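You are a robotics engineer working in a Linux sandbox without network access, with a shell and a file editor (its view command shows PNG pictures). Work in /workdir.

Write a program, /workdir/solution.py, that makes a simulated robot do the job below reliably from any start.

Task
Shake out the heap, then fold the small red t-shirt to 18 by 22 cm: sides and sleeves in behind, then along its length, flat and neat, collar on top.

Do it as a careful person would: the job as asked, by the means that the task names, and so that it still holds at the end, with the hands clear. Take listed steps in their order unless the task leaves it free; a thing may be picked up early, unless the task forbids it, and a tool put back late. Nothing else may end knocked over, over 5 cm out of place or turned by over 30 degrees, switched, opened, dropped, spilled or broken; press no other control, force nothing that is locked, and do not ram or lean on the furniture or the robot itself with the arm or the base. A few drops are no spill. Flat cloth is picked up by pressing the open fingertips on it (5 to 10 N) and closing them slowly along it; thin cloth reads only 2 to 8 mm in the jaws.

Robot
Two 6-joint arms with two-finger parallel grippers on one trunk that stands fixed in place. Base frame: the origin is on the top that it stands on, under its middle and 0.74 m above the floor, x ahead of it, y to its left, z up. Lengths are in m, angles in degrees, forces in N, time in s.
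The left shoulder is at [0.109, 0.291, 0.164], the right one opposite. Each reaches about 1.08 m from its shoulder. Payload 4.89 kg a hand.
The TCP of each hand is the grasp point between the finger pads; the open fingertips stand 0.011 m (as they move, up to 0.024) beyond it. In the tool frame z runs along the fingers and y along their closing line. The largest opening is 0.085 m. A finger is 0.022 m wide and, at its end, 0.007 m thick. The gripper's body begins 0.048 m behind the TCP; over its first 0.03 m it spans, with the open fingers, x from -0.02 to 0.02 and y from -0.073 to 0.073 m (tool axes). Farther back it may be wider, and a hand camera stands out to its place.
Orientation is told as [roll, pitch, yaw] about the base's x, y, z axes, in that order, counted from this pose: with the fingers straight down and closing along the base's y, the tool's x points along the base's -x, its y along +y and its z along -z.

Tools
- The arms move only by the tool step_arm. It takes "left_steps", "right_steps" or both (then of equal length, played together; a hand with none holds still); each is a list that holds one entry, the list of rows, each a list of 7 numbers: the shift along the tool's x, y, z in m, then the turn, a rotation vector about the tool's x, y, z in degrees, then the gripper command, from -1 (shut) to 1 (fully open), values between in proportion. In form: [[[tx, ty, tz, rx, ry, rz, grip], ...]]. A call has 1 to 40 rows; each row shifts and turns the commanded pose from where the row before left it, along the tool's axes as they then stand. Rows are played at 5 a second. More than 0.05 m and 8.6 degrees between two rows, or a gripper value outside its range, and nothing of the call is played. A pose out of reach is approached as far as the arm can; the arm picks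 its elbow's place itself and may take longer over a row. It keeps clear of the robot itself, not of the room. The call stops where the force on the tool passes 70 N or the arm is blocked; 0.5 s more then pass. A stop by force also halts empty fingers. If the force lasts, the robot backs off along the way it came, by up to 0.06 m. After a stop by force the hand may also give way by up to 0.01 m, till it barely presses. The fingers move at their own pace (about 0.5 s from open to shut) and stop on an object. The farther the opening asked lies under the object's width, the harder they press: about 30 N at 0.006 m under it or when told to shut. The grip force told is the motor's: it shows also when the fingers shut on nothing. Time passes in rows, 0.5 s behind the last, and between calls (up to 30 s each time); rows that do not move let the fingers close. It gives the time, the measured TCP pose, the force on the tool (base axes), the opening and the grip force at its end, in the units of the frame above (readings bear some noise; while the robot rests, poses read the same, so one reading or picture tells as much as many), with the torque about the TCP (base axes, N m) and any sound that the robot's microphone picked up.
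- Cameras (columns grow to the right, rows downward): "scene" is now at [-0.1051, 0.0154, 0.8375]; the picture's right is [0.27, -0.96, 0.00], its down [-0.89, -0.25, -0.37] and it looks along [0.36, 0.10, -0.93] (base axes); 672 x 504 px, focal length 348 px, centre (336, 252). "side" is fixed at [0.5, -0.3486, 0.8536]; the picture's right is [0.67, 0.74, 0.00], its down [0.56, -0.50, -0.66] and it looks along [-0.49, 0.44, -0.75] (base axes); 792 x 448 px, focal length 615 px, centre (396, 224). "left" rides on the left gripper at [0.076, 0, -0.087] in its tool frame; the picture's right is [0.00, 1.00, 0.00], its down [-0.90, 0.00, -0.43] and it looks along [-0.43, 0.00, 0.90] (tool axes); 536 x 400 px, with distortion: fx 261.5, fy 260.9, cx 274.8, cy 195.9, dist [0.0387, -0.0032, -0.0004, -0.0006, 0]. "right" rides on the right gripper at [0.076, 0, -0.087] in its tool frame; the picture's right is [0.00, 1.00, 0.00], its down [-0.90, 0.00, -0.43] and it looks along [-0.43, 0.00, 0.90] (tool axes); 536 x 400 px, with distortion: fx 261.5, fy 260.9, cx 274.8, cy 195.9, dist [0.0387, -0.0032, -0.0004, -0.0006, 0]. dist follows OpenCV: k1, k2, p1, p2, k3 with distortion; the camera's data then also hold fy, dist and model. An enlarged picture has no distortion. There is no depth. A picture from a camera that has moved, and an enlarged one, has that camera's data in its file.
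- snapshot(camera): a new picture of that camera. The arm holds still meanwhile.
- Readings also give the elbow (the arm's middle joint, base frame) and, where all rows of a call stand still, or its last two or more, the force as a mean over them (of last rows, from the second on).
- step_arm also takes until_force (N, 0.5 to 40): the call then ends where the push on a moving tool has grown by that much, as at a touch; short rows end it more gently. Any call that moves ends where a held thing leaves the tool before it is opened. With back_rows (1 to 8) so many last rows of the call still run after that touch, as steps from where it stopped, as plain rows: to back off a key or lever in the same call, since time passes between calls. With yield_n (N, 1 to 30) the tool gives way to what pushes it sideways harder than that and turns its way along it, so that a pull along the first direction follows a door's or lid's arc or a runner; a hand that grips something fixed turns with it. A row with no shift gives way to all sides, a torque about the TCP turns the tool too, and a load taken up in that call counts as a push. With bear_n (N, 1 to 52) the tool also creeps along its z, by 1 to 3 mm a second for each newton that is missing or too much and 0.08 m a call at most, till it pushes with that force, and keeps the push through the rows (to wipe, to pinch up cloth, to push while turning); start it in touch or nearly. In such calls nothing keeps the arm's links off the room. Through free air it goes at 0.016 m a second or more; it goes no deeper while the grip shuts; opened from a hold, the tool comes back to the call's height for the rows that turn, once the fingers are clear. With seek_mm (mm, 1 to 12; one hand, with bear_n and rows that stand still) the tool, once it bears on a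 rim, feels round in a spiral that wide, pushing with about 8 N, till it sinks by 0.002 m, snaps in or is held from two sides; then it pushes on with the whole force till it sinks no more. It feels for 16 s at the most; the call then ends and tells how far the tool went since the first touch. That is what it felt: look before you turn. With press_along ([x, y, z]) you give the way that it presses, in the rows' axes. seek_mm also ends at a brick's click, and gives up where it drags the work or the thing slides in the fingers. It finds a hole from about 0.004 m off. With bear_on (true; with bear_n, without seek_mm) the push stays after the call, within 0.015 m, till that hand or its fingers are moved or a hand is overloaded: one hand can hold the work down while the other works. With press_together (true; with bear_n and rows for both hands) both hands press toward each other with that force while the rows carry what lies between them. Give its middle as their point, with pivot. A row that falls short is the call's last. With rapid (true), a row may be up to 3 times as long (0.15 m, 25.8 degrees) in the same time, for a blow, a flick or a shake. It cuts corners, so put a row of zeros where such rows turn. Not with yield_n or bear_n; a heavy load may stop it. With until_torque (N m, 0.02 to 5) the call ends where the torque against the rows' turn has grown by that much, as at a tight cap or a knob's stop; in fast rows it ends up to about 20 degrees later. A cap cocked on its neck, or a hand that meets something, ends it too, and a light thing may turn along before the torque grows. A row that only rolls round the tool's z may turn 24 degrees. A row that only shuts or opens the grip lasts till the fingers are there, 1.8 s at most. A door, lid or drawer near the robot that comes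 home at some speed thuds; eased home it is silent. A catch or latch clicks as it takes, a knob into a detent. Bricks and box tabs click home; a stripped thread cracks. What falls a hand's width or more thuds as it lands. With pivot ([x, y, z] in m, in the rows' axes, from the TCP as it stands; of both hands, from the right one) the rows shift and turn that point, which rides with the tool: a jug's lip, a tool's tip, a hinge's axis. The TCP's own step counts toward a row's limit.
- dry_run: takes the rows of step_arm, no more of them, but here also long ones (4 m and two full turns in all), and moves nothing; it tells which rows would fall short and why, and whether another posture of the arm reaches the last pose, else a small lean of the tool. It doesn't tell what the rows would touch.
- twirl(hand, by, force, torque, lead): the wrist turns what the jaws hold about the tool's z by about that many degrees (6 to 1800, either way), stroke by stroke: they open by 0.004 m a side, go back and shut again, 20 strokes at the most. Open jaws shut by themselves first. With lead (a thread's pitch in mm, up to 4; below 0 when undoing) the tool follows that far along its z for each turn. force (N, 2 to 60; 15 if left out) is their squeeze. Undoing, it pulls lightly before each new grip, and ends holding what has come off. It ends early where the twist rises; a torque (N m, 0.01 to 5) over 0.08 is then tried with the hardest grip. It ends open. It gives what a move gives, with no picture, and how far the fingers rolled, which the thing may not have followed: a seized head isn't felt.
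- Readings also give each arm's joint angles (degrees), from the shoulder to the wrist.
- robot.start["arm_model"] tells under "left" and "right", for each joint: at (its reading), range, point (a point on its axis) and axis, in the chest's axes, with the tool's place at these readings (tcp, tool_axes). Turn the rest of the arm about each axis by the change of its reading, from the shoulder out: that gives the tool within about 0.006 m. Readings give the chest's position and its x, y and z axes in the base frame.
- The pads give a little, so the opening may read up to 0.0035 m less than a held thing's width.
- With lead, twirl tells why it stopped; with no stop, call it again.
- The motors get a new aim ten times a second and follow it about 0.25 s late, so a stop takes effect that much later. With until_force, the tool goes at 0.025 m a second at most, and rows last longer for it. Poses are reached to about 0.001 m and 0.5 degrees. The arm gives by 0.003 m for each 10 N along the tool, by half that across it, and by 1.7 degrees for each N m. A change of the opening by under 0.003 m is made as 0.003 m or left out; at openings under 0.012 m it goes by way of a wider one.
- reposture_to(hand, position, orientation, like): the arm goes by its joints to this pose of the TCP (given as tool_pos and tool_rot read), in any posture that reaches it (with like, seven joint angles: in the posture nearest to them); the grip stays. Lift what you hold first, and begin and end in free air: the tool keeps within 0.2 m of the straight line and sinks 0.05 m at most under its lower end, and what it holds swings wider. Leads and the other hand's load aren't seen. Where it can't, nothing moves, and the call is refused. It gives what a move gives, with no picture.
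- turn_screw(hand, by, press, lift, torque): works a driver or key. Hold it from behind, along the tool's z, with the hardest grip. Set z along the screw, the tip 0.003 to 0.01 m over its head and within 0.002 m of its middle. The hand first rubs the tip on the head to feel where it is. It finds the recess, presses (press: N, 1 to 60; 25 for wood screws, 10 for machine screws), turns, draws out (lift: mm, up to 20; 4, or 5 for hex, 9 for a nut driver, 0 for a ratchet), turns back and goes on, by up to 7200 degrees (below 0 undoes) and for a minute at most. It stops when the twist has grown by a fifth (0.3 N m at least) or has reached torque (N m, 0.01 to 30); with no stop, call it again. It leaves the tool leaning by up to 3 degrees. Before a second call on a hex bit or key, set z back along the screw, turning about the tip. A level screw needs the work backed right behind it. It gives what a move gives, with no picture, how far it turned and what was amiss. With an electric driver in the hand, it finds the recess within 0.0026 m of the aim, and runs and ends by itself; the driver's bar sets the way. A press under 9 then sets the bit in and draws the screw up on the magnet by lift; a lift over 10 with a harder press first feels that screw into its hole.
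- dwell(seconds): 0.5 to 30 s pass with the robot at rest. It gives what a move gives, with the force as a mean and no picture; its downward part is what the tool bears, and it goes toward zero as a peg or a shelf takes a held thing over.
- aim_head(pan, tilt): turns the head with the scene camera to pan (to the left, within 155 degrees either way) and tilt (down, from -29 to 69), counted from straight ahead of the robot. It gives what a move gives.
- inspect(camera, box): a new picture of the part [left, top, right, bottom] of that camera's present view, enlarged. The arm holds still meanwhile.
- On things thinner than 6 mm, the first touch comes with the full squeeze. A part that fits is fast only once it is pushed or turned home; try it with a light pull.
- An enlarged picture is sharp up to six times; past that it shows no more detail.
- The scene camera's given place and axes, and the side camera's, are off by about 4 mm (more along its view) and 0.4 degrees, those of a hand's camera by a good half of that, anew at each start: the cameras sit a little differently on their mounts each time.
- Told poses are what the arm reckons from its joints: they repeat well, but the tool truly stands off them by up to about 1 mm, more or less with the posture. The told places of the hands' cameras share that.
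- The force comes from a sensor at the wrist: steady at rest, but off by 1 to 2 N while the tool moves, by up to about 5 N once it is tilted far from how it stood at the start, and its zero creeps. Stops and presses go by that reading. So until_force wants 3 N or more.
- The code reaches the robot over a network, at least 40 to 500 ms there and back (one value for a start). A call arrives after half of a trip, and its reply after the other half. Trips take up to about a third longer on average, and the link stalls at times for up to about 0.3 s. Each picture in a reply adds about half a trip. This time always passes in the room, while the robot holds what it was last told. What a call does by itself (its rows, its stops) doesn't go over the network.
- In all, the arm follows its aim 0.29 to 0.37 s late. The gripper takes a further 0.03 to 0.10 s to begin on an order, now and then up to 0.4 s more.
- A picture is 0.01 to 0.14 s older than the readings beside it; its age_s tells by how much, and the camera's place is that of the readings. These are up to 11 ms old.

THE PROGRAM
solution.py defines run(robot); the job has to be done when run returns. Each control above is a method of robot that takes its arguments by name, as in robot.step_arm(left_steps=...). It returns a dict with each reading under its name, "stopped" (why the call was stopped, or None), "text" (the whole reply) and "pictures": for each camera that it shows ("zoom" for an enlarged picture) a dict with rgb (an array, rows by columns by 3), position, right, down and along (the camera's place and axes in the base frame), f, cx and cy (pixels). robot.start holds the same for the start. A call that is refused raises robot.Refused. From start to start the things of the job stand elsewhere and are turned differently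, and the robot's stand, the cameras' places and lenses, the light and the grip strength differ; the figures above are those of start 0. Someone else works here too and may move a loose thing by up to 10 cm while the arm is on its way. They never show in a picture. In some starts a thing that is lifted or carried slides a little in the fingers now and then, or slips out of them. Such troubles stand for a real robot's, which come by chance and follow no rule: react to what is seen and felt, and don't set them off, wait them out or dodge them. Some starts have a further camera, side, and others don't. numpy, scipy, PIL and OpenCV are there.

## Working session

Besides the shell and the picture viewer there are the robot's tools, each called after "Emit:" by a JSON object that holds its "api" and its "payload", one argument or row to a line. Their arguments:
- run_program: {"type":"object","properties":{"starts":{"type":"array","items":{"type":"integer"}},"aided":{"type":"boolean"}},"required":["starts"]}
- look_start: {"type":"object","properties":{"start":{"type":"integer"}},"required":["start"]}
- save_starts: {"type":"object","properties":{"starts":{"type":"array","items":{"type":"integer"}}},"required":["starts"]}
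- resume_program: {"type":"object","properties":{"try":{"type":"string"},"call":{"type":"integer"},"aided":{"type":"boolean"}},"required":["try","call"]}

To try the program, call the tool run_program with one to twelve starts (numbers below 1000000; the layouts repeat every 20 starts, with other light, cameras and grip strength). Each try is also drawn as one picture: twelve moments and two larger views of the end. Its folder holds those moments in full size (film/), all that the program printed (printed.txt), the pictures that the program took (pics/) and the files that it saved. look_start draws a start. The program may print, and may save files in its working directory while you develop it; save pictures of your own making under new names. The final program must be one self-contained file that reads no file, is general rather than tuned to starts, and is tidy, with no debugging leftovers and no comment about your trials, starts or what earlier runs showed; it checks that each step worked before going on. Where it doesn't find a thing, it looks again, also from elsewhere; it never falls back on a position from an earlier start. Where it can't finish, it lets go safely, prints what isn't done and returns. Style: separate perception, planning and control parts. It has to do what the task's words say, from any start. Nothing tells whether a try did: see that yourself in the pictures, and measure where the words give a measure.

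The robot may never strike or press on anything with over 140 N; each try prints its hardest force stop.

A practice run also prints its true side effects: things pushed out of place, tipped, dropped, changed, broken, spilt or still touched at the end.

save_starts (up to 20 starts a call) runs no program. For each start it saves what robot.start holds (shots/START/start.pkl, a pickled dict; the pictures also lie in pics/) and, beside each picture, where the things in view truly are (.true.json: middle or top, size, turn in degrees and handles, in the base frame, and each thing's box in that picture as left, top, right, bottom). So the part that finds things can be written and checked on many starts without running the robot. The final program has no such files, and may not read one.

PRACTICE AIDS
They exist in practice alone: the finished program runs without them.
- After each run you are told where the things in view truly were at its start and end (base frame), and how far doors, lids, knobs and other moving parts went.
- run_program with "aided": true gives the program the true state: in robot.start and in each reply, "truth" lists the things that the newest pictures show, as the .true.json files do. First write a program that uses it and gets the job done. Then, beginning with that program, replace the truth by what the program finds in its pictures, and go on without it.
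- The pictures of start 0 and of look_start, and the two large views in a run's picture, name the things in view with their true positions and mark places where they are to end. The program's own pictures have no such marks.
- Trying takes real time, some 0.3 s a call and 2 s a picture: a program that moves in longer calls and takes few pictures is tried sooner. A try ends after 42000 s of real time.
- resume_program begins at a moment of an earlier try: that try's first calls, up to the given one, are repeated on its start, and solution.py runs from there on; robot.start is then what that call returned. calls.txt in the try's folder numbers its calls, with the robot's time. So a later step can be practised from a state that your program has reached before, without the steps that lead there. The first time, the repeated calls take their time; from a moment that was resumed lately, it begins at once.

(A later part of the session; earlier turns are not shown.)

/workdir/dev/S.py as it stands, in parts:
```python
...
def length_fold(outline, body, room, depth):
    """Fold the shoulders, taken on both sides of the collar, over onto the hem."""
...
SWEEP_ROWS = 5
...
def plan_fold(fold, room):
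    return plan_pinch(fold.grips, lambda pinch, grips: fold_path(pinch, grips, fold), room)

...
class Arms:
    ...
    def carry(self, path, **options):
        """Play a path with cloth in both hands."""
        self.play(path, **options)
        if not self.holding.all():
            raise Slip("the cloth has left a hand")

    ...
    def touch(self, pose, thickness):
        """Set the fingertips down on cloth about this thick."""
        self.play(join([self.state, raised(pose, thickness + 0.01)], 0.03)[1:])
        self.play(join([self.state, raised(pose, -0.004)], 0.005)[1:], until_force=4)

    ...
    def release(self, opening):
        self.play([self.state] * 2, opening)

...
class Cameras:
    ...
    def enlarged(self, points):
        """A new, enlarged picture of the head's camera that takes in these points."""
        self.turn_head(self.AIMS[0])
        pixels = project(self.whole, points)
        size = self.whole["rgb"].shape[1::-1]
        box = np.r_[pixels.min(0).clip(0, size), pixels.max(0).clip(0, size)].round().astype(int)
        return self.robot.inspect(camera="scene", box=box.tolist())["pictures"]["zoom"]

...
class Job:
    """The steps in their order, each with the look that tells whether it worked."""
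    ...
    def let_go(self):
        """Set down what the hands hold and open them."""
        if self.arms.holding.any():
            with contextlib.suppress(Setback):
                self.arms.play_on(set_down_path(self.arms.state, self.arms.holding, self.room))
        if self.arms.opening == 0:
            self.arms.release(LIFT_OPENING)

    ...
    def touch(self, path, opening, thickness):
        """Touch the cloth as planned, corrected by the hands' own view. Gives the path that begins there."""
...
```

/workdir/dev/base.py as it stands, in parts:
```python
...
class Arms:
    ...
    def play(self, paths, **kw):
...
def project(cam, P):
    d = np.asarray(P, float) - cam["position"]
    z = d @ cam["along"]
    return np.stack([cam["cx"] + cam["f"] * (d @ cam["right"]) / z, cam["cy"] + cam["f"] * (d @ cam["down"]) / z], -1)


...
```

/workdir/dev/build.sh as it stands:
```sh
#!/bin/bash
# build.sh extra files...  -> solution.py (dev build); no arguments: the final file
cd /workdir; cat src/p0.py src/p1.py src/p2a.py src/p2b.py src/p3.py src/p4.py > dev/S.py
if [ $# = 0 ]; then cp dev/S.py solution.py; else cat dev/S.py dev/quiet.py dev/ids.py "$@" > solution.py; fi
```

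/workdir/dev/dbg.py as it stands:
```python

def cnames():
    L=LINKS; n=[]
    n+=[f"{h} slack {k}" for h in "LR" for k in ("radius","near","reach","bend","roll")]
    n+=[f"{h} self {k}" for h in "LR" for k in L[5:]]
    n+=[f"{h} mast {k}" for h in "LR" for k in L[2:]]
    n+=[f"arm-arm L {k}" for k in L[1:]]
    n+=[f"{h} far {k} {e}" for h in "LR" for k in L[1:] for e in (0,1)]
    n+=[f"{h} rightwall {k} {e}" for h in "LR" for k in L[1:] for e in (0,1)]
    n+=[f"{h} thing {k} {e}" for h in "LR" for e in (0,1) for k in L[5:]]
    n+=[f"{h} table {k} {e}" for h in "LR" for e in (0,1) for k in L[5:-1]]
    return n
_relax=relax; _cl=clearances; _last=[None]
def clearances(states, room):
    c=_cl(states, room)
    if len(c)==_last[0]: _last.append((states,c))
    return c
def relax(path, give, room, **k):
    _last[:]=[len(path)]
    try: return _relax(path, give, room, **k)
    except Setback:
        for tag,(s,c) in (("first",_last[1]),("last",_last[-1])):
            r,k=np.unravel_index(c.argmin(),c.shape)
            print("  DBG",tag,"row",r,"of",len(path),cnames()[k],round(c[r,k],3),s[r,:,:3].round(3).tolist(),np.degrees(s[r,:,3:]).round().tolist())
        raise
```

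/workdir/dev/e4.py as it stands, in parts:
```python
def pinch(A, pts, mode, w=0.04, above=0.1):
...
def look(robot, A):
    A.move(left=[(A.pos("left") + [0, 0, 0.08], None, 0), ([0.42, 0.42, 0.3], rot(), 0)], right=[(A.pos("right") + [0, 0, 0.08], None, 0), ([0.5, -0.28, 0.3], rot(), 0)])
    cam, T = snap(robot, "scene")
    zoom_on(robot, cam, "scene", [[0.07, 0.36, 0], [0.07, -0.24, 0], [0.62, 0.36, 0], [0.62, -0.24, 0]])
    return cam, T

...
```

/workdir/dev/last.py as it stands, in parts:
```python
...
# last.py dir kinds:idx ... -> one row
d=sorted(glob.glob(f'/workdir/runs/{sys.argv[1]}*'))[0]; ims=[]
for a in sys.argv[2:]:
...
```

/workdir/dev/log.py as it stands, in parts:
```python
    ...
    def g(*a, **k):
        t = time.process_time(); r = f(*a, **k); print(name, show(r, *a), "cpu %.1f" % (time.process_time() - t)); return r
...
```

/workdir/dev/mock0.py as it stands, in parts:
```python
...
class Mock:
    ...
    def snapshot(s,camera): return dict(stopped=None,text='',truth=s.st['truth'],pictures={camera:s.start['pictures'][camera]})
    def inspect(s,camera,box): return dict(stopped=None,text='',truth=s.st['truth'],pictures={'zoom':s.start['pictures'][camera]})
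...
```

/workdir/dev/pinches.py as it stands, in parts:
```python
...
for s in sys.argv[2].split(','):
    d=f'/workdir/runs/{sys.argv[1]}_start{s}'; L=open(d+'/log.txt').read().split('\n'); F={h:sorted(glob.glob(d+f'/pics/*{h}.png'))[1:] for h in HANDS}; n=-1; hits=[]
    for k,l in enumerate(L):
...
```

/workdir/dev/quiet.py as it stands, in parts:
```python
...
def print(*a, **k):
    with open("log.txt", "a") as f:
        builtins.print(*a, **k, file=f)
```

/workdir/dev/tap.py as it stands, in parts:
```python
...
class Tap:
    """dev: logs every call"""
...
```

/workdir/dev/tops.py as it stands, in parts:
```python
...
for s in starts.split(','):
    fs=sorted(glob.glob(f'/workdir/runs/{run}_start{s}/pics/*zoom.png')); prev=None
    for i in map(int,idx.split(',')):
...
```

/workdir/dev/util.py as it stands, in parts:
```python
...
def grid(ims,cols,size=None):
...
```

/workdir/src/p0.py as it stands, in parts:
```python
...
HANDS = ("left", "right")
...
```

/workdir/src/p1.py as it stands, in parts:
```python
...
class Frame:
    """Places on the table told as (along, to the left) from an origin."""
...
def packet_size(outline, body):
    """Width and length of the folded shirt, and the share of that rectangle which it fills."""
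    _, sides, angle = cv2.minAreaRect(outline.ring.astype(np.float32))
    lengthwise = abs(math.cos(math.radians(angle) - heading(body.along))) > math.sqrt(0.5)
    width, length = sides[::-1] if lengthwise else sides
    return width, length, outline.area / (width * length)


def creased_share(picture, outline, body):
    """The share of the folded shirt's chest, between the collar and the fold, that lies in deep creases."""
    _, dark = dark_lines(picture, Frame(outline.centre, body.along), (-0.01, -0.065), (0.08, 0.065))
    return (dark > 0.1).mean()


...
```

View /workdir/dev/v.jpg

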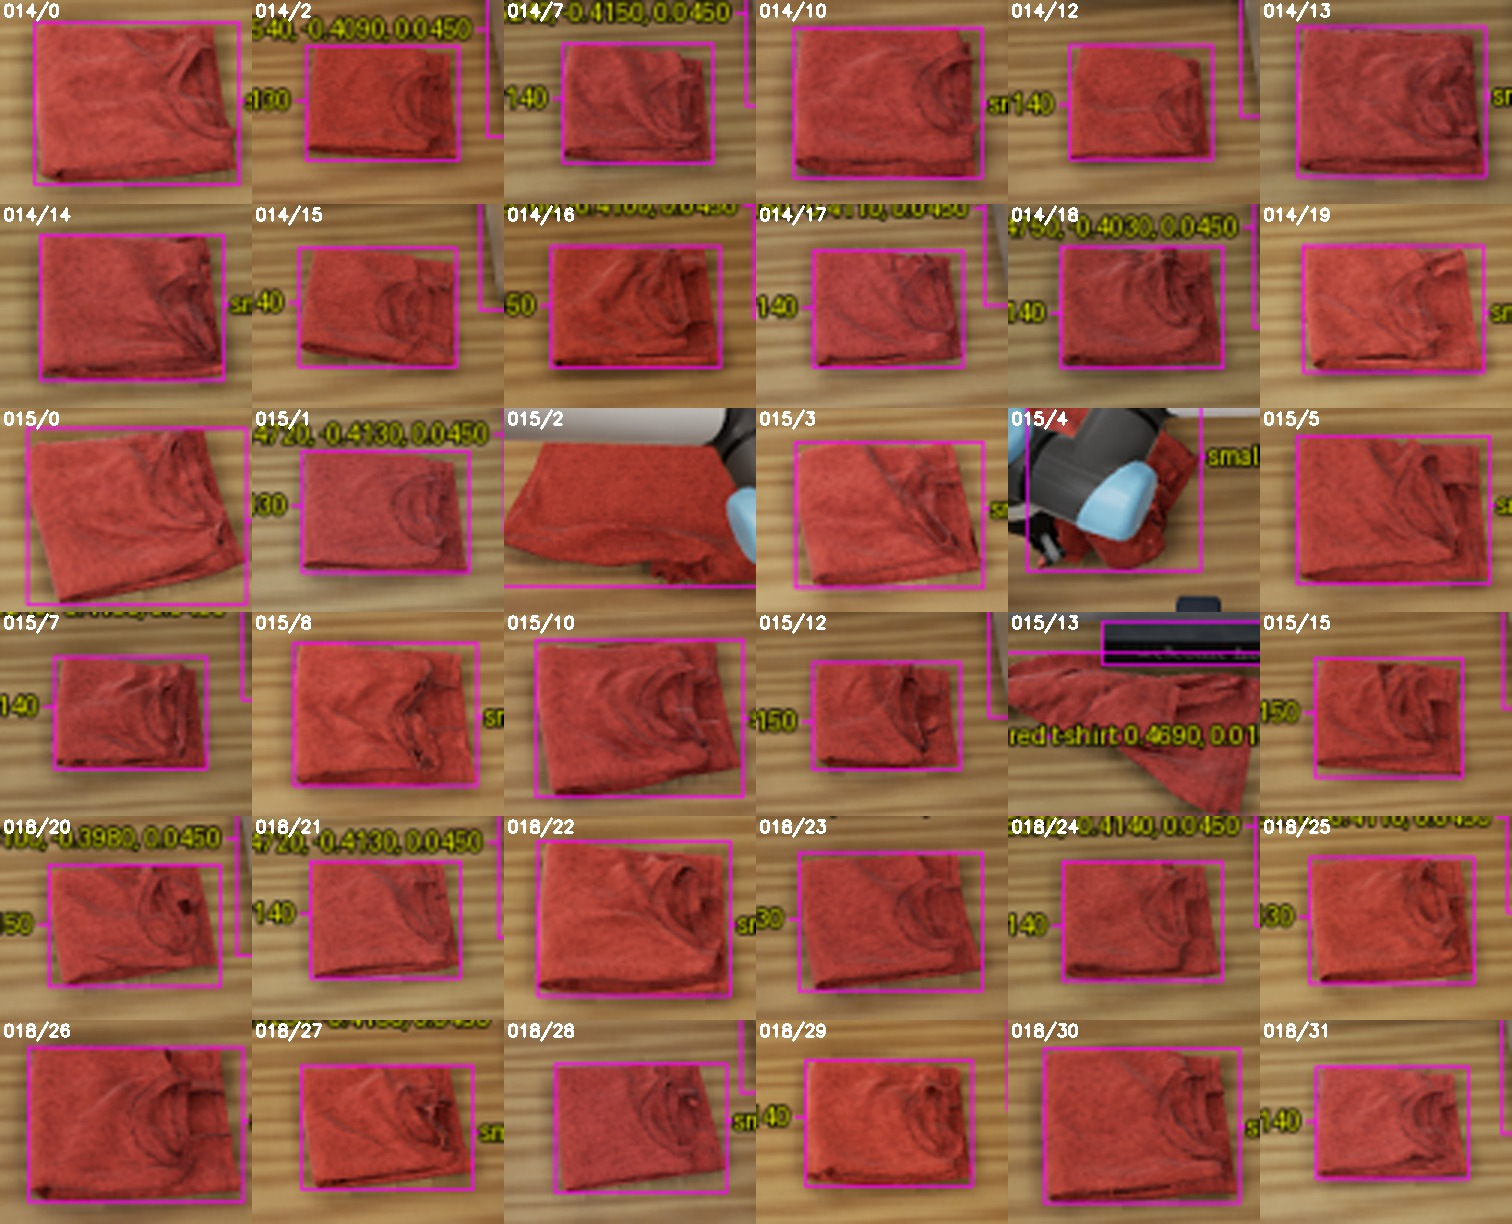

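```bash
cd /workdir; for s in $(seq 20 31); do echo -n "$s: $(ls shots/$s/pics | grep -c side.png) "; grep -n "look_for" runs/018_start$s/log.txt | sed -n 2p | cut -c1-140; grep -B3 "look_for" runs/018_start$s/log.txt | grep inspect | sed -n 2p | cut -c1-60; done; cat dev/util.py dev/sheet.py dev/res.sh dev/mock1.py | cut -c1-220
```

```text
20: 1 173:look_for misfit 0.0054 moved [-0.001 -0.003] turn 0.5 edges [70, 79, 82, 83, 81] [86, 92, 92, 88, 89] along [-0.004 -0.002  0.428  0.437
#58 inspect  {'camera': 'scene', 'box': [210, 212, 434, 374]
21: 1 225:look_for misfit 0.0020 moved [-0.004 -0.009] turn 1.0 edges [84, 91, 90, 88, 89] [93, 93, 90, 90, 91] along [-0.007 -0.002  0.429  0.439
#74 inspect  {'camera': 'scene', 'box': [215, 206, 430, 369]
22: 1 187:look_for misfit 0.0027 moved [-0.003 -0.008] turn 0.4 edges [85, 90, 90, 87, 87] [90, 90, 89, 89, 88] along [-0.006 -0.004  0.427  0.435
#66 inspect  {'camera': 'scene', 'box': [178, 193, 459, 405]
23: 1 247:look_for misfit 0.0012 moved [-0.002 -0.007] turn -0.7 edges [84, 87, 86, 87, 86] [95, 96, 94, 96, 95] along [-0.005 -0.003  0.428  0.43
#82 inspect  {'camera': 'scene', 'box': [202, 203, 440, 381]
24: 1 165:look_for misfit 0.0023 moved [-0.003 -0.009] turn 0.7 edges [87, 90, 90, 88, 85] [92, 90, 90, 91, 94] along [-0.007 -0.001  0.426  0.433
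#58 inspect  {'camera': 'scene', 'box': [211, 204, 433, 373]
25: 1 222:look_for misfit 0.0019 moved [-0.004 -0.008] turn 1.2 edges [88, 92, 92, 92, 90] [90, 90, 88, 88, 88] along [-0.007 -0.004  0.426  0.437
#73 inspect  {'camera': 'scene', 'box': [204, 201, 438, 379]
26: 1 264:look_for misfit 0.0027 moved [-0.002 -0.004] turn -0.3 edges [81, 84, 86, 84, 87] [90, 92, 93, 94, 94] along [-0.005 -0.003  0.421  0.43
#81 inspect  {'camera': 'scene', 'box': [179, 206, 458, 403]
27: 1 165:look_for misfit 0.0029 moved [-0.003 -0.008] turn 0.3 edges [86, 85, 88, 89, 89] [86, 90, 89, 89, 91] along [-0.003  0.     0.434  0.442
#58 inspect  {'camera': 'scene', 'box': [204, 200, 439, 380]
28: 1 274:look_for misfit 0.0047 moved [-0.    -0.006] turn 0.2 edges [84, 87, 89, 85, 83] [86, 90, 87, 86, 86] along [-0.01  -0.006  0.413  0.422
#89 inspect  {'camera': 'scene', 'box': [213, 216, 431, 371]
29: 1 244:look_for misfit 0.0038 moved [-0.002 -0.004] turn -0.8 edges [79, 86, 86, 83, 84] [89, 92, 91, 91, 92] along [-0.005 -0.002  0.426  0.43
#81 inspect  {'camera': 'scene', 'box': [202, 202, 440, 382]
30: 1 187:look_for misfit 0.0018 moved [-0.003 -0.011] turn 0.5 edges [78, 83, 86, 86, 86] [97, 97, 94, 93, 95] along [-0.005 -0.001  0.43   0.44 
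#66 inspect  {'camera': 'scene', 'box': [178, 179, 459, 405]
31: 1 247:look_for misfit 0.0026 moved [ 0.    -0.007] turn -0.5 edges [83, 83, 83, 83, 82] [94, 94, 94, 95, 95] along [-0.008 -0.006  0.428  0.43
#82 inspect  {'camera': 'scene', 'box': [217, 206, 429, 367]
import json, cv2, numpy as np
def load(path):
    c=json.load(open(path+'.json'))
    c={k:(np.array(v) if isinstance(v,list) else v) for k,v in c.items()}
    c['rgb']=cv2.imread(path+'.png')[:,:,::-1].copy()
    return c
def project(cam,P):
    d=np.asarray(P,float)-cam['position']; z=d@cam['along']
    x=(d@cam['right'])/z; y=(d@cam['down'])/z
    if 'dist' in cam:
        k1,k2,p1,p2,k3=cam['dist']; r2=x*x+y*y; s=1+k1*r2+k2*r2*r2+k3*r2**3
        x,y=x*s+2*p1*x*y+p2*(r2+2*x*x), y*s+p1*(r2+2*y*y)+2*p2*x*y
    return np.stack([cam['cx']+cam['f']*x,cam['cy']+cam.get('fy',cam['f'])*y],-1)
def top(cam,x0,x1,y0,y1,res=0.001,z=0):
    xs=np.arange(x1,x0,-res); ys=np.arange(y1,y0,-res)
    X,Y=np.meshgrid(xs,ys,indexing='ij')
    uv=project(cam,np.stack([X,Y,np.full_like(X,z)],-1)).astype(np.float32)
    return cv2.remap(cam['rgb'][:,:,::-1].copy(),uv[...,0],uv[...,1],cv2.INTER_LINEAR)
def grid(ims,cols,size=None):
    size=size or (ims[0].shape[1],ims[0].shape[0])
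    out=[]
    for i in ims:
        s=min(size[0]/i.shape[1],size[1]/i.shape[0])
        j=cv2.resize(i,None,fx=s,fy=s,interpolation=cv2.INTER_AREA)
        k=np.zeros((size[1],size[0],3),np.uint8); k[:j.shape[0],:j.shape[1]]=j[:size[1],:size[0]]
        out.append(k)
    while len(out)%cols: out.append(np.zeros_like(out[0]))
    return np.vstack([np.hstack(out[i:i+cols]) for i in range(0,len(out),cols)])
import sys,glob; sys.path.insert(0,'/workdir/dev')
from util import *
# sheet.py run starts(comma) kind indices(comma) cols w h
run,starts,kind,idx=sys.argv[1:5]; cols,w,h=map(int,sys.argv[5:8])
ims=[]
for s in starts.split(','):
    fs=sorted(glob.glob(f'/workdir/runs/{run}_start{s}/pics/*{kind}.png'))
    for i in (range(len(fs)) if idx=='all' else map(int,idx.split(','))):
        if -len(fs)<=i<len(fs):
            im=cv2.imread(fs[i])
            if len(sys.argv)>8:
                l,t,r,b=map(int,sys.argv[8].split(',')); im=im[t:b,l:r].copy()
            cv2.putText(im,f'{s}:{fs[i].split("/")[-1][:3]}',(5,25),0,im.shape[1]/700,(0,255,0),2); ims.append(im)
        else: ims.append(np.zeros((h,w,3),np.uint8))
cv2.imwrite('/workdir/dev/v.jpg',grid(ims,cols,(w,h)),[1,88])
#!/bin/bash
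cd /workdir; date; f=$(ls -d runs/$1*|head -1)/log.txt; grep "^final\|SETBACK\|^shift\|^widths\|TEXT\|^edges\|^shirt" $f | cut -c1-200; grep TRUTH $f | grep -o "'top_z': [0-9.]*\|'neck.*" | paste - - | uniq | tail -${2:-
import sys, pickle, json, copy, runpy, numpy as np, cv2
from scipy.spatial.transform import Rotation as Rot
sys.path.insert(0,'/workdir/dev')
import kin, util
RD=np.diag([-1.,1,-1]); H=('left','right')
half=[(0.154,0),(0.15,0.28),(0.165,0.255),(0.215,0.31),(0.135,0.388),(0.055,0.43),(0.03,0.418),(0,0.416)]
poly=np.array(half+[(-a,b) for a,b in half[::-1]])
G=np.stack(np.meshgrid(np.arange(-.23,.23,.002),np.arange(0,.44,.002)),-1).reshape(-1,2)
G=G[[cv2.pointPolygonTest(poly.astype(np.float32),(float(a),float(b)),False)>=0 for a,b in G]]
KEY=np.array([(0.15,0),(-0.15,0),(0.225,0.32),(-0.225,0.32),(0,0.41)])
G=np.vstack([KEY,G])
import os; FACE=int(os.environ.get('FACE',0))
class Mock:
    class Refused(Exception): pass
    def __init__(s,i,noise=0):
        s.start=pickle.load(open(f'/workdir/shots/{i}/start.pkl','rb'))
        s.start['truth']=json.load(open(f'/workdir/shots/{i}/pics/000_scene.true.json'))['things']
        s.st={k:v for k,v in s.start.items() if k not in('pictures','arm_model')}
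        s.P={h:(np.array(s.st[h+'_tool_pos']),Rot.from_euler('xyz',s.st[h+'_tool_rot'],degrees=True).as_matrix()@RD) for h in H}
        s.pts=None; s.face=FACE; s.lays=0; s.held=None; s.high=False; s.rng=np.random.default_rng(i); s.noise=noise
        s.scene=s.start['pictures']['scene']; s.st['stopped']=None
    def tips(s): return np.array([s.P[h][0]+0.0247*s.P[h][1][:,2] for h in H])
    def reply(s):
        r=copy.deepcopy(s.st); r['pictures']={}; return r
    def aim_head(s,pan,tilt): return s.reply()
    def dwell(s,seconds): s.st['clock']+=seconds; return s.reply()
    def cloth(s):
        if s.held is not None and s.high:
            t=s.tips(); u=(t[0]-t[1])/np.linalg.norm(t[0]-t[1]); m=t.mean(0)
            d=np.abs(G[:,1]-0.29) if s.lays==0 else G[:,1]
            p=m+G[:,:1]*u-d[:,None]*[0,0,1]; p[:,0]+=np.minimum(p[:,2],0); p[:,2]=np.maximum(p[:,2],0.003); return p
        if s.pts is not None: return np.c_[s.pts,np.full(len(s.pts),0.003)]
    def render(s,cam):
        cam=dict(cam); c=s.cloth(); h,w=cam['rgb'].shape[:2]
        if c is None:
            g=np.stack(np.meshgrid(np.arange(0,.5,.002),np.arange(-.2,.3,.002)),-1).reshape(-1,2); g=np.c_[g,np.full(len(g),.003)]
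            uv=util.project(s.scene,g).astype(int); p=s.scene['rgb'][uv[:,1].clip(0,503),uv[:,0].clip(0,671)].astype(float)
            c=g[(p[:,1]<0.5*p[:,0])&(p[:,1]-p[:,2]<0.27*(p[:,0]-p[:,2]))]
        im=np.zeros((h,w,3),np.uint8); im[:]=(170,135,85); m=np.zeros((h,w),np.uint8)
        c=c[(c-cam['position'])@cam['along']>0.03]
        uv=util.project(cam,c).astype(int); k=(uv[:,0]>=0)&(uv[:,0]<w)&(uv[:,1]>=0)&(uv[:,1]<h); m[uv[k,1],uv[k,0]]=1
        m=cv2.morphologyEx(m,cv2.MORPH_CLOSE,np.ones((7,7),np.uint8)); im[m>0]=(180,55,50)
        if s.pts is not None and s.lays>=2 and (s.lays+s.face)%2:
            q=np.abs(G[:,1]-(0.422-0.06*np.maximum(1-(G[:,0]/0.062)**2,0)**0.75))<0.002; q&=np.abs(G[:,0])<0.06
            for a,b in util.project(cam,s.cloth()[q]).astype(int): cv2.circle(im,(int(a),int(b)),1,(130,40,35),-1)
        cam['rgb']=im; return cam
    def truth(s):
        if s.pts is None: return s.st['truth']
        return [dict(name='shirt',own_corners=np.c_[s.pts[:4],np.zeros(4)].round(3).tolist(),neck=[*s.pts[4].round(3),0])]
    def snapshot(s,camera):
        cam=dict(s.start['pictures'][camera])
        if camera in H:
            p,R=s.P[camera]; cam.update(position=p+R@[.076,0,-.087],right=R@[0,1,0],down=R@[-.9026,0,-.4305],along=R@[-.4305,0,.9026])
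        if camera!='scene' or s.pts is not None: cam=s.render(cam)
        return dict(stopped=None,text='',truth=s.truth(),pictures={camera:cam})
    def inspect(s,camera,box):
        json.dumps(box); cam=dict(s.scene); l,t,r,b=box; k=min(672/(r-l),504/(b-t))
        cam.update(f=cam['f']*k,cx=(cam['cx']-l)*k,cy=(cam['cy']-t)*k)
        return dict(stopped=None,text='',truth=s.truth(),pictures={'zoom':s.render(cam)})
    def step_arm(s,left_steps=None,right_steps=None,rapid=False,until_force=None,bear_n=None,**kw):
        st={h:x[0] for h,x in (('left',left_steps),('right',right_steps)) if x}
        assert len({len(x) for x in st.values()})==1
        n=len(next(iter(st.values()))); assert 1<=n<=40
        P=s.P; t0=s.tips(); was_open=s.st['left_grip_width']>0.01; k=3 if rapid else 1; w=[1,1,0,0]; s.st['stopped']=None
        for i in range(n):
            for h,x in st.items():
                r=x[i]; json.dumps(r)
                assert np.linalg.norm(r[:3])<=0.05*k and np.linalg.norm(r[3:6])<=8.6*k and -1<=r[6]<=1,(h,i,r)
                p,R=P[h]; P[h]=(p+R@r[:3],R@Rot.from_rotvec(r[3:6],degrees=True).as_matrix()); s.st[h+'_grip_width']=(r[6]+1)/2*0.085
            t=s.tips(); shut=s.st['left_grip_width']<0.001
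            if shut and was_open and bear_n and s.held is None and t[:,2].max()<0.03: s.held=t0; s.high=False
            if s.held is not None:
                if shut: s.high|=t[:,2].min()>0.35
                else: s.drop(t)
            if s.held is not None:
                for h in H: s.st[h+'_grip_width']=0.0035
            C={h:kin.posture(h,*P[h]) for h in P}
            if any(c is None for c in C.values()): print('!! unreachable',i,{h:P[h][0] for h in P}); continue
            e=[kin.extent(c[0]) for c in C.values()]
            w=[min(w[0],*[kin.selfgap(c[0])[0] for c in C.values()]),min(w[1],kin.pairgap(C['left'][0],C['right'][0])[0]),max(w[2],e[0][0],e[1][0]),min(w[3],e[1][1])]
            if until_force and (t[:,2].min()<0.003 or (s.high and s.held is not None and np.linalg.norm(t[0]-t[1])>(0.45 if s.lays==0 else 0.27))):
                s.st['stopped']='the force on the tool changed by as much as was asked'; n=i+1; break
        if w[0]<0.035 or w[1]<0.015 or w[3]<-0.585: print('!! tight',np.round(w,3),{h:P[h][0].round(3) for h in P})
        for h,(p,R) in P.items():
            s.st[h+'_tool_pos']=p.round(4).tolist(); s.st[h+'_tool_rot']=Rot.from_matrix(R@RD).as_euler('xyz',degrees=True).round(1).tolist()
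        s.st['clock']=round(s.st['clock']+n*0.2+0.8,1)
        return s.reply()
    def drop(s,t):
        a,b=s.held[:,:2],t[:,:2]; s.held=None
        if s.high:
            u=(b[0]-b[1])/np.linalg.norm(b[0]-b[1]); m=b.mean(0)+s.noise*s.rng.normal(size=2)*0.008
            th=s.noise*s.rng.normal()*0.04; u=u*np.cos(th)+np.array([-u[1],u[0]])*np.sin(th)
            v=np.array([-u[1],u[0]])
            if s.lays==0: s.pts=m+G[:,:1]*u+np.abs(G[:,1:]-0.29)*v*(-np.sign(v[0]))
            else: s.pts=m+G[:,:1]*u+(G[:,1:]-0.01)*v*np.sign(v[1])
            s.lays+=1
        elif s.pts is not None and np.linalg.norm(b-a,axis=1).min()>0.06:
            a=a+0.015*(b-a)/np.linalg.norm(b-a,axis=1)[:,None]; m=(a+b)/2; u=(m[0]-m[1])/np.linalg.norm(m[0]-m[1]); nrm=np.array([-u[1],u[0]]); nrm*=np.sign(nrm@(a-b).mean(0))
            d=(s.pts-m[0])@nrm; s.pts=s.pts-2*np.maximum(d,0)[:,None]*nrm
        s.high=False
if __name__=='__main__':
    for i in map(int,sys.argv[1:]):
        m=Mock(i,1); runpy.run_path('/workdir/solution.py')['run'](m); print('== mock',i,'clock',m.st['clock'])
```

```bash
cd /workdir; cp -r src src_old_018; cat > dev/x1.py <<'E'

# dev: resume just before the length fold
SHOULDER_TILT = 0
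def peek(job, tag, side=False):
    for h in HANDS: job.cameras.snapshot(h)
    if side: side_zoom(job, job.arms.state[:, :2].mean(0))
    print("PEEK", tag)
def side_zoom(job, c, r=0.14):
    if not hasattr(job, "side"): job.side = job.cameras.snapshot("side")
    px = project(job.side, [[*(c + [a, b]), 0.01] for a in (-r, r) for b in (-r, r)]); size = job.side["rgb"].shape[1::-1]
    job.arms.robot.inspect(camera="side", box=np.r_[px.min(0).clip(0, size), px.max(0).clip(0, size)].round().astype(int).tolist())
def strip_frame(job):
    c, (a, b), ang = cv2.minAreaRect(job.outline.ring.astype(np.float32))
    ang = math.radians(ang) + (0 if a > b else math.pi / 2); al = np.array([math.cos(ang), math.sin(ang)]); al *= np.sign(al[1])
    return Frame(np.array(c) - max(a, b) / 2 * al, al)
def final_views(job):
    c = job.outline.centre
    job.cameras.enlarged([[*(c + [a, b]), 0] for a in (-.15, .15) for b in (-.17, .17)]); 
    try: side_zoom(job, c)
    except Exception as e: print("no side", e)
def run(robot):
    job = Job(Tap(robot)); job.look(); body = strip_frame(job)
    try: experiment(job, body)
    except Setback as e: print("SETBACK", e); job.let_go(); job.look()
    print("size", packet_size(job.outline, body), creased_share(job.picture, job.outline, body))
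    final_views(job)
E
cat > dev/x2.py <<'E'
SHOULDER_INSET, LENGTH_OPENING = 0.02, 0.04
def experiment(job, body):
    arms = job.arms
    fold = length_fold(job.outline, body, job.room, 0)
    side_zoom(job, np.mean([g.place for g in fold.grips], 0))
    path = job.touch(plan_fold(fold, job.room), fold.opening, 0.015); peek(job, "touch")
    arms.pinch(); peek(job, "pinch")
    arch, sweep = path[:-SWEEP_ROWS], path[-SWEEP_ROWS:]
    for part in np.split(arch[1:], [len(arch) // 3, len(arch) - 4]):
        arms.carry(part); peek(job, "carry")
    arms.release(0.016); peek(job, "release", True)
    arms.play(sweep[:2], 0.031); peek(job, "sweep")
    arms.play(sweep[2:], 0.031); peek(job, "sweep")
    job.look()
E
dev/build.sh dev/tap.py dev/dbg.py dev/log.py dev/x1.py dev/x2.py; python3 -c "import solution"; sed -n 55,59p runs/018_start27/calls.txt
```

```text
55 127.6 s step_arm
56 129.4 s step_arm
57 133.0 s step_arm
58 133.2 s inspect
59 143.0 s step_arm
```

Emit:
{"api": "resume_program", "payload": {
  "try": "018_start27",
  "call": 57,
  "aided": true
}}

```text
start 27: the program ran to its end; ended at 180 s after 40 calls; force stops 0; side effects: none; picture: runs/019_start27/film.png
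truly, at the start (base frame, m): small red t-shirt middle [0.238, 0.07, 0.032], its own corners (two of the hem, then the upper outer ends) [[0.159, 0.066, 0.001], [0.231, 0.075, 0.001], [0.287, -0.028, 0.001], [0.183, 0.147, 0.001]], the middle of its top edge [0.322, 0.048, 0.005], 20% lying open; welcome sign middle [0.617, -0.114, 0.025], turned -90.0 degrees
truly, at the end (base frame, m): small red t-shirt middle [0.345, -0.094, 0.015], its own corners (two of the hem, then the upper outer ends) [[0.366, -0.201, 0.012], [0.336, -0.206, 0.016], [0.39, -0.095, 0.029], [0.398, -0.069, 0.009]], the middle of its top edge [0.35, -0.184, 0.031], 26% lying open; ironing basket middle [0.523, -0.416, 0.045], turned -1.0 degrees; welcome sign middle [0.617, -0.114, 0.025], turned -90.0 degrees
```

```bash
cd /workdir; ls runs/019_start27/pics | grep png | tr '\n' ' '; grep -v DBG runs/019_start27/log.txt | cut -c1-200 | grep -v snapshot
```

```text
076_scene.png 078_zoom.png 079_side.png 080_zoom.png 084_left.png 085_right.png 088_left.png 089_right.png 092_left.png 093_right.png 095_left.png 096_right.png 098_left.png 099_right.png 101_left.png 102_right.png 105_left.png 106_right.png 107_zoom.png 109_left.png 110_right.png 112_left.png 113_right.png 116_zoom.png 117_zoom.png 118_zoom.png    TRUTH {'centre': [0.355, 0.02, 0.008], 'corners': [[0.269, -0.208, 0.011], [0.439, -0.21, 0.002], [0.44, 0.205, 0.011], [0.289, 0.217, 0.004]], 'top_z': 0.03, 'own_corners': [[0.366, -0.201, 0.016]
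#1 aim_head  {'pan': 0, 'tilt': 58} real 5 clock 134.2 
   TRUTH {'centre': [0.355, 0.02, 0.008], 'corners': [[0.269, -0.208, 0.011], [0.439, -0.21, 0.002], [0.44, 0.205, 0.011], [0.289, 0.217, 0.004]], 'top_z': 0.03, 'own_corners': [[0.366, -0.201, 0.016]
#3 step_arm 3 {} real 10 clock 136.3 
      l [0.45, 0.4096, 0.245] [0.3, 0.0, -91.3] F [0.3, 0.0, 0.6] w 0.0851 0.0
      r [0.4505, -0.3006, 0.2448] [0.0, 0.0, -91.5] F [-0.3, -0.3, 0.3] w 0.0848 0.0
#4 inspect  {'camera': 'scene', 'box': [204, 200, 439, 380]} real 2 clock None 
   TRUTH {'centre': [0.355, 0.02, 0.008], 'corners': [[0.269, -0.208, 0.011], [0.439, -0.21, 0.002], [0.44, 0.205, 0.011], [0.289, 0.217, 0.004]], 'top_z': 0.03, 'own_corners': [[0.366, -0.201, 0.016]
#6 inspect  {'camera': 'side', 'box': [144, 347, 409, 448]} real 2 clock None 
plan_pinch ([[0.2985, 0.2111], [0.4343, 0.2012]], [[0.0, -3.0, -1.0], [0.0, -3.0, 179.0]], 'end', [[0.292, -0.129, 0.02], [0.428, -0.124, 0.02]], [[0.291, -0.189], [0.427, -0.184]], 'lean', np.float64
#7 step_arm 40 {} real 47 clock 146.9 
      l [0.3023, 0.2162, 0.1462] [-0.2, -2.9, -3.2] F [0.4, -0.1, 0.1] w 0.0403 0.1
      r [0.4345, 0.1885, 0.1474] [-0.2, -2.2, 172.3] F [0.4, -0.4, -0.2] w 0.04 0.2
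#8 step_arm 2 {} real 6 clock 148.1 
      l [0.2964, 0.2105, 0.1148] [-0.2, -2.8, -0.9] F [0.3, -0.4, 0.6] w 0.0403 0.0
      r [0.4359, 0.2011, 0.1147] [-0.3, -2.2, 178.9] F [0.0, -0.1, 0.0] w 0.04 0.1
cloth_shift ([-0.005, -0.006], 0.96) cpu 0.0
#11 step_arm 3 {} real 7 clock 150.2 
      l [0.2923, 0.2059, 0.0496] [-0.1, -3.3, -0.9] F [0.2, -0.5, 0.6] w 0.0403 0.1
      r [0.4301, 0.1948, 0.0495] [-0.3, -2.7, 178.8] F [-0.1, 0.1, 0.2] w 0.04 0.1
#12 step_arm 6 {'until_force': 4} real 31 clock 152.2 stopped in row 6 (right hand): the force on the tool changed by as much as was asked; the commanded pose now lies on the row's line, as far along 
      l [0.2934, 0.2047, 0.0268] [-0.3, -3.3, -0.9] F [0.0, 0.1, 1.9] w 0.0403 0.1
      r [0.4305, 0.1953, 0.0269] [-0.1, -2.7, 178.8] F [-0.5, -0.7, 2.7] w 0.0403 0.5
PEEK touch
#15 step_arm 6 {'bear_n': 6} real 172 clock 159.9 
      l [0.2933, 0.2044, 0.0281] [0.0, -3.3, -0.9] F [1.6, -0.3, 6.0] w 0.0036 29.9
      r [0.4309, 0.1954, 0.0283] [0.0, -2.6, 179.3] F [1.1, -0.7, 5.4] w 0.0031 11.9
PEEK pinch
#18 step_arm 6 {} real 46 clock 162.4 
      l [0.2897, 0.08, 0.1618] [-3.0, -3.5, -0.7] F [0.2, 0.1, -0.2] w 0.0036 30.0
      r [0.4281, 0.0715, 0.1554] [-2.4, -2.5, 179.0] F [-0.5, -0.2, -0.2] w 0.0028 11.4
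PEEK carry
#21 step_arm 9 {} real 55 clock 165.5 
      l [0.2846, -0.1103, 0.1117] [-7.1, -7.3, -1.1] F [0.1, -0.2, 0.2] w 0.0036 29.8
      r [0.4257, -0.1116, 0.1093] [-4.1, -5.8, 179.0] F [-0.1, 0.3, 0.2] w 0.0028 11.7
PEEK carry
#24 step_arm 3 {} real 45 clock 167.4 
      l [0.284, -0.1317, 0.0447] [-7.3, -8.2, -1.1] F [0.4, -0.8, 1.6] w 0.0036 29.7
      r [0.4259, -0.1302, 0.045] [-2.4, -6.5, 178.9] F [-0.5, -0.3, 0.9] w 0.0028 11.4
PEEK carry
#27 step_arm 2 {} real 45 clock 169.5 
      l [0.2839, -0.1316, 0.0446] [-7.3, -8.2, -1.1] F [0.0, -0.2, 1.1] w 0.0157 0.0
      r [0.4258, -0.1303, 0.045] [-2.4, -6.4, 178.9] F [0.1, -0.1, 0.7] w 0.016 0.0
#30 inspect  {'camera': 'side', 'box': [149, 237, 339, 364]} real 10 clock None 
PEEK release
#31 step_arm 2 {} real 35 clock 171.4 
      l [0.2825, -0.1554, 0.0444] [-7.2, -9.3, -1.1] F [-1.0, 0.1, 0.3] w 0.0308 0.4
      r [0.4249, -0.1544, 0.0446] [-0.5, -7.2, 178.7] F [0.2, 0.2, 0.0] w 0.0308 0.1
PEEK sweep
#34 step_arm 3 {} real 36 clock 173.4 
      l [0.2815, -0.1915, 0.0439] [-8.1, -11.9, -0.8] F [-0.1, 0.2, 0.6] w 0.0308 0.2
      r [0.4261, -0.1877, 0.0443] [6.8, -7.0, 178.3] F [0.3, -0.1, 0.4] w 0.0308 0.1
PEEK sweep
#37 step_arm 21 {} real 45 clock 178.9 
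      l [0.4458, 0.4104, 0.2468] [0.0, -0.3, -0.6] F [0.5, 0.2, 0.6] w 0.0308 0.0
      r [0.4495, -0.2999, 0.2444] [0.2, 0.0, 91.6] F [0.0, -0.3, 0.3] w 0.0308 0.1
#38 inspect  {'camera': 'scene', 'box': [204, 200, 439, 380]} real 2 clock None 
   TRUTH {'centre': [0.345, -0.094, 0.015], 'corners': [[0.279, -0.222, 0.011], [0.445, -0.201, 0.007], [0.416, 0.003, 0.028], [0.244, -0.018, 0.017]], 'top_z': 0.041, 'own_corners': [[0.366, -0.201, 
packet_size [0.1923, 0.2178, 0.9316] cpu 0.0
size (0.1922539621591568, 0.21778754889965057, 0.9316399882158155) 0.0002564102564102564
#39 inspect  {'camera': 'scene', 'box': [314, 238, 426, 319]} real 2 clock None 
   TRUTH {'centre': [0.345, -0.094, 0.015], 'corners': [[0.279, -0.222, 0.011], [0.445, -0.201, 0.007], [0.416, 0.003, 0.028], [0.244, -0.018, 0.017]], 'top_z': 0.041, 'own_corners': [[0.366, -0.201, 
#40 inspect  {'camera': 'side', 'box': [151, 244, 345, 378]} real 2 clock None 
```

```bash
cd /workdir; cat > dev/peek.py <<'E'
import sys,glob; sys.path.insert(0,'/workdir/dev')
from util import *
# peek.py rundir idx cols w : hand pictures (left row, right row)
d=glob.glob(f'/workdir/runs/{sys.argv[1]}*')[0]; cols=int(sys.argv[3]); w=int(sys.argv[4]); ims=[]
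box=eval(sys.argv[5]) if len(sys.argv)>5 else (140,90,410,330)
for h in ('left','right'):
    fs=sorted(glob.glob(d+f'/pics/*{h}.png'))
    for i in map(int,sys.argv[2].split(',')):
        im=cv2.imread(fs[i])[box[1]:box[3],box[0]:box[2]]; im=cv2.resize(im,None,fx=w/im.shape[1],fy=w/im.shape[1],interpolation=cv2.INTER_CUBIC)
        im=(255*(im/255.)**0.8).astype(np.uint8)
        cv2.putText(im,fs[i].split('/')[-1][:5],(5,20),0,0.6,(0,255,0),2); ims.append(im)
cv2.imwrite('/workdir/dev/v.jpg',grid(ims,cols),[1,88])
E
python3 dev/peek.py 019 1,2,3,4,5,6,7,8 4 380
```

```text
(no output)
```

View /workdir/dev/v.jpg

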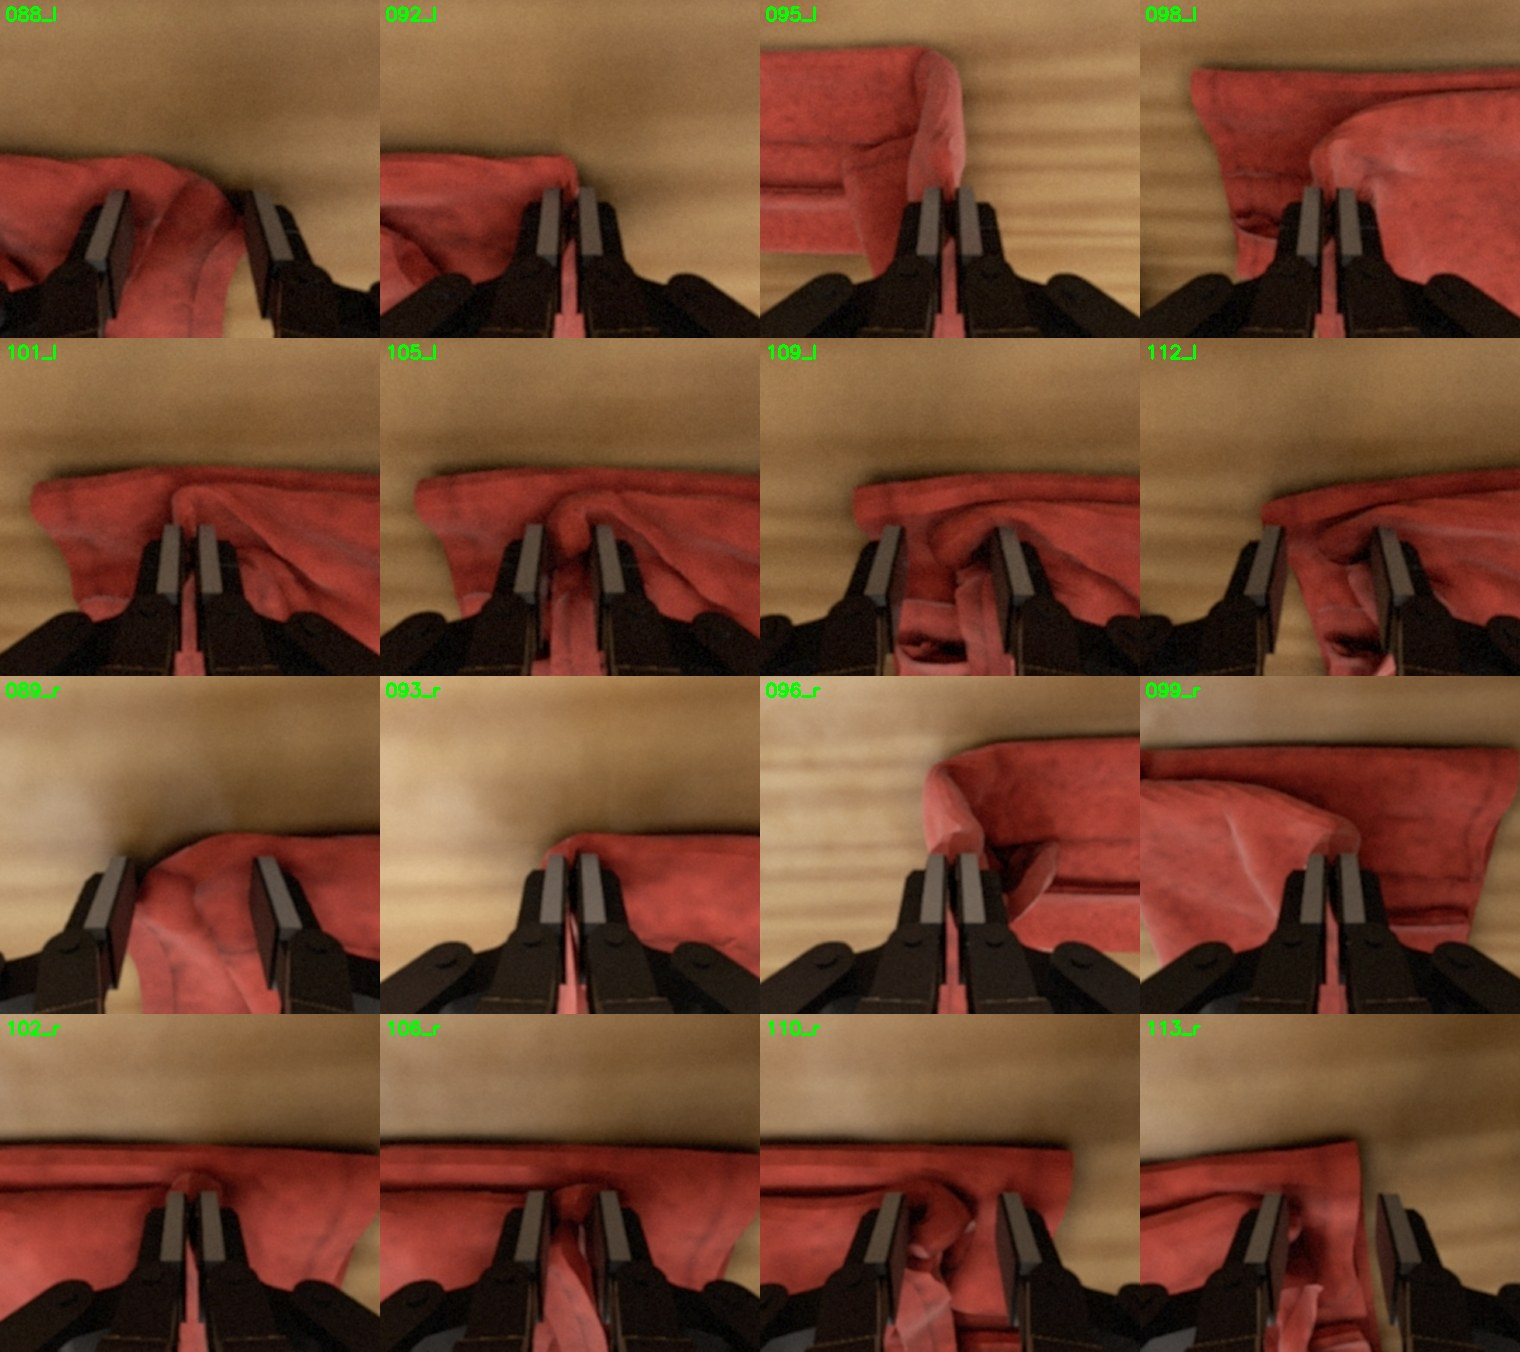

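```bash
cd /workdir; cat > dev/zs.py <<'E'
import sys,glob; sys.path.insert(0,'/workdir/dev')
from util import *
# zs.py runs idx cols w h : zoom pictures
ims=[]
for r in sys.argv[1].split(','):
  for d in sorted(glob.glob(f'/workdir/runs/{r}*')):
    fs=sorted(glob.glob(d+'/pics/*zoom.png'))
    for i in map(int,sys.argv[2].split(',')):
        im=cv2.imread(fs[i]); im=(255*(im/255.)**0.85).astype(np.uint8); cv2.putText(im,d.split('/')[-1]+' '+fs[i].split('/')[-1][:3],(5,25),0,0.8,(0,255,0),2); ims.append(im)
cv2.imwrite('/workdir/dev/v.jpg',grid(ims,int(sys.argv[3]),(int(sys.argv[4]),int(sys.argv[5]))),[1,88])
E
python3 dev/zs.py 019 0,2,4,5 2 700 500
```

```text
(no output)
```

View /workdir/dev/v.jpg

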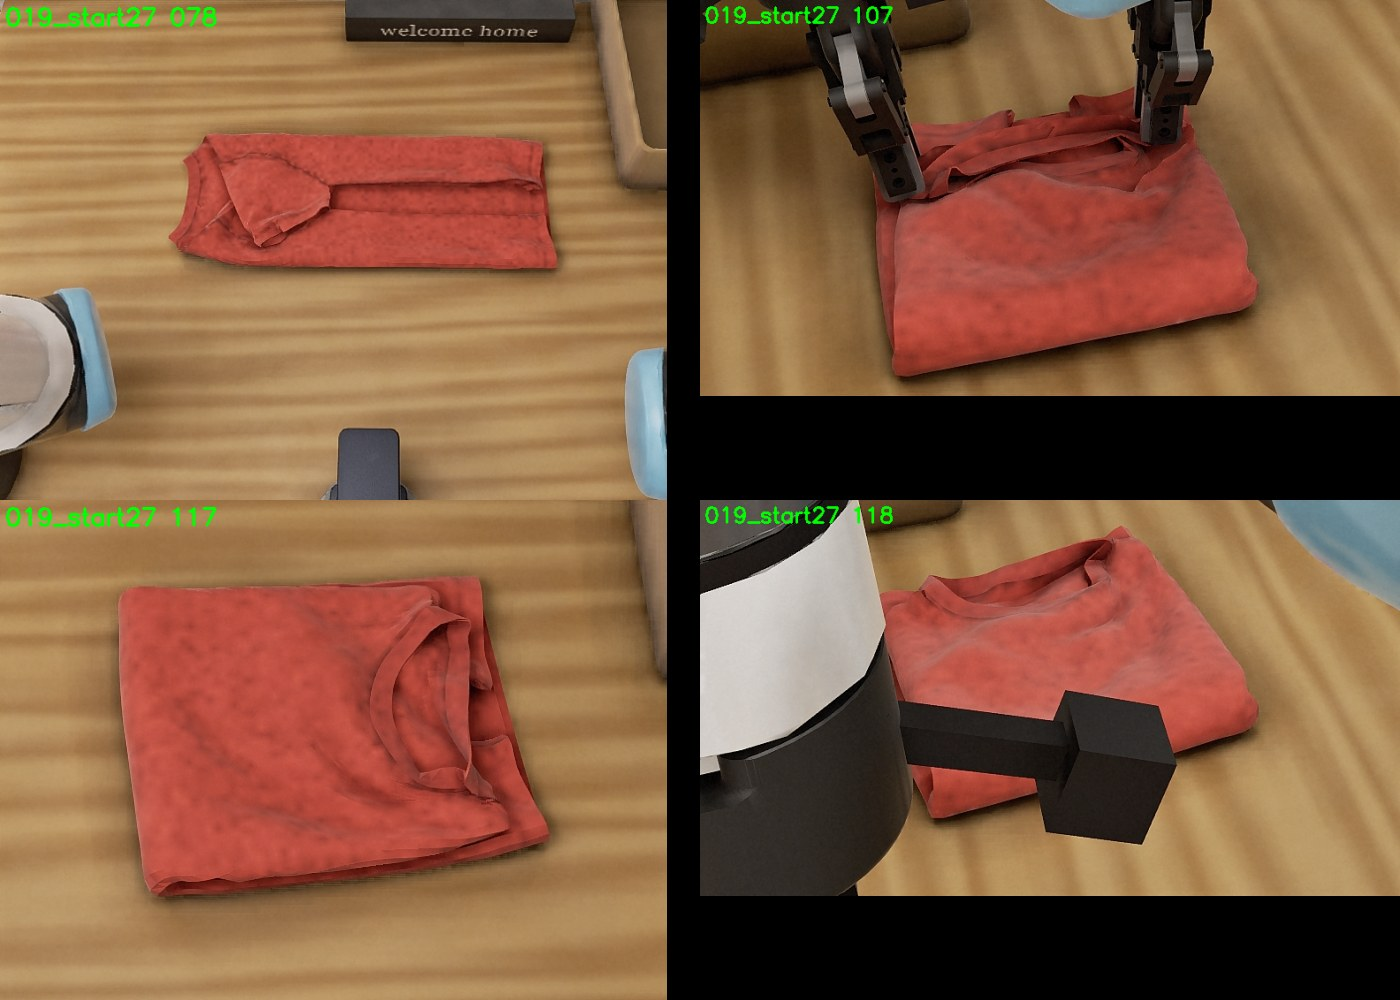

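```bash
cd /workdir; cat > dev/x2.py <<'E'
SHOULDER_INSET, LENGTH_OPENING = 0.027, 0.04
def experiment(job, body):
    arms = job.arms
    fold = length_fold(job.outline, body, job.room, 0)
    path = job.touch(plan_fold(fold, job.room), fold.opening, 0.015)
    arms.pinch()
    arch, sweep = path[:-SWEEP_ROWS], path[-SWEEP_ROWS:]
    arms.carry(arch[1:]); peek(job, "carry", True)
    arms.release(0.016)
    arms.play(sweep, 0.031); peek(job, "sweep", True)
    job.look()
E
dev/build.sh dev/tap.py dev/dbg.py dev/log.py dev/x1.py dev/x2.py; python3 -c "import solution"
```

```text
(no output)
```

Emit:
{"api": "resume_program", "payload": {
  "try": "018_start27",
  "call": 57,
  "aided": true
}}

```text
start 27: the program ran to its end; ended at 174 s after 25 calls; force stops 0; side effects: none; picture: runs/020_start27/film.png
truly, at the start (base frame, m): small red t-shirt middle [0.238, 0.07, 0.032], its own corners (two of the hem, then the upper outer ends) [[0.159, 0.066, 0.001], [0.231, 0.075, 0.001], [0.287, -0.028, 0.001], [0.183, 0.147, 0.001]], the middle of its top edge [0.322, 0.048, 0.005], 20% lying open; welcome sign middle [0.617, -0.114, 0.025], turned -90.0 degrees
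truly, at the end (base frame, m): small red t-shirt middle [0.353, -0.088, 0.015], its own corners (two of the hem, then the upper outer ends) [[0.364, -0.189, 0.015], [0.335, -0.192, 0.016], [0.393, -0.099, 0.029], [0.418, -0.074, 0.009]], the middle of its top edge [0.352, -0.161, 0.042], 25% lying open; ironing basket middle [0.523, -0.416, 0.045], turned -1.0 degrees; welcome sign middle [0.617, -0.114, 0.025], turned -90.0 degrees
```

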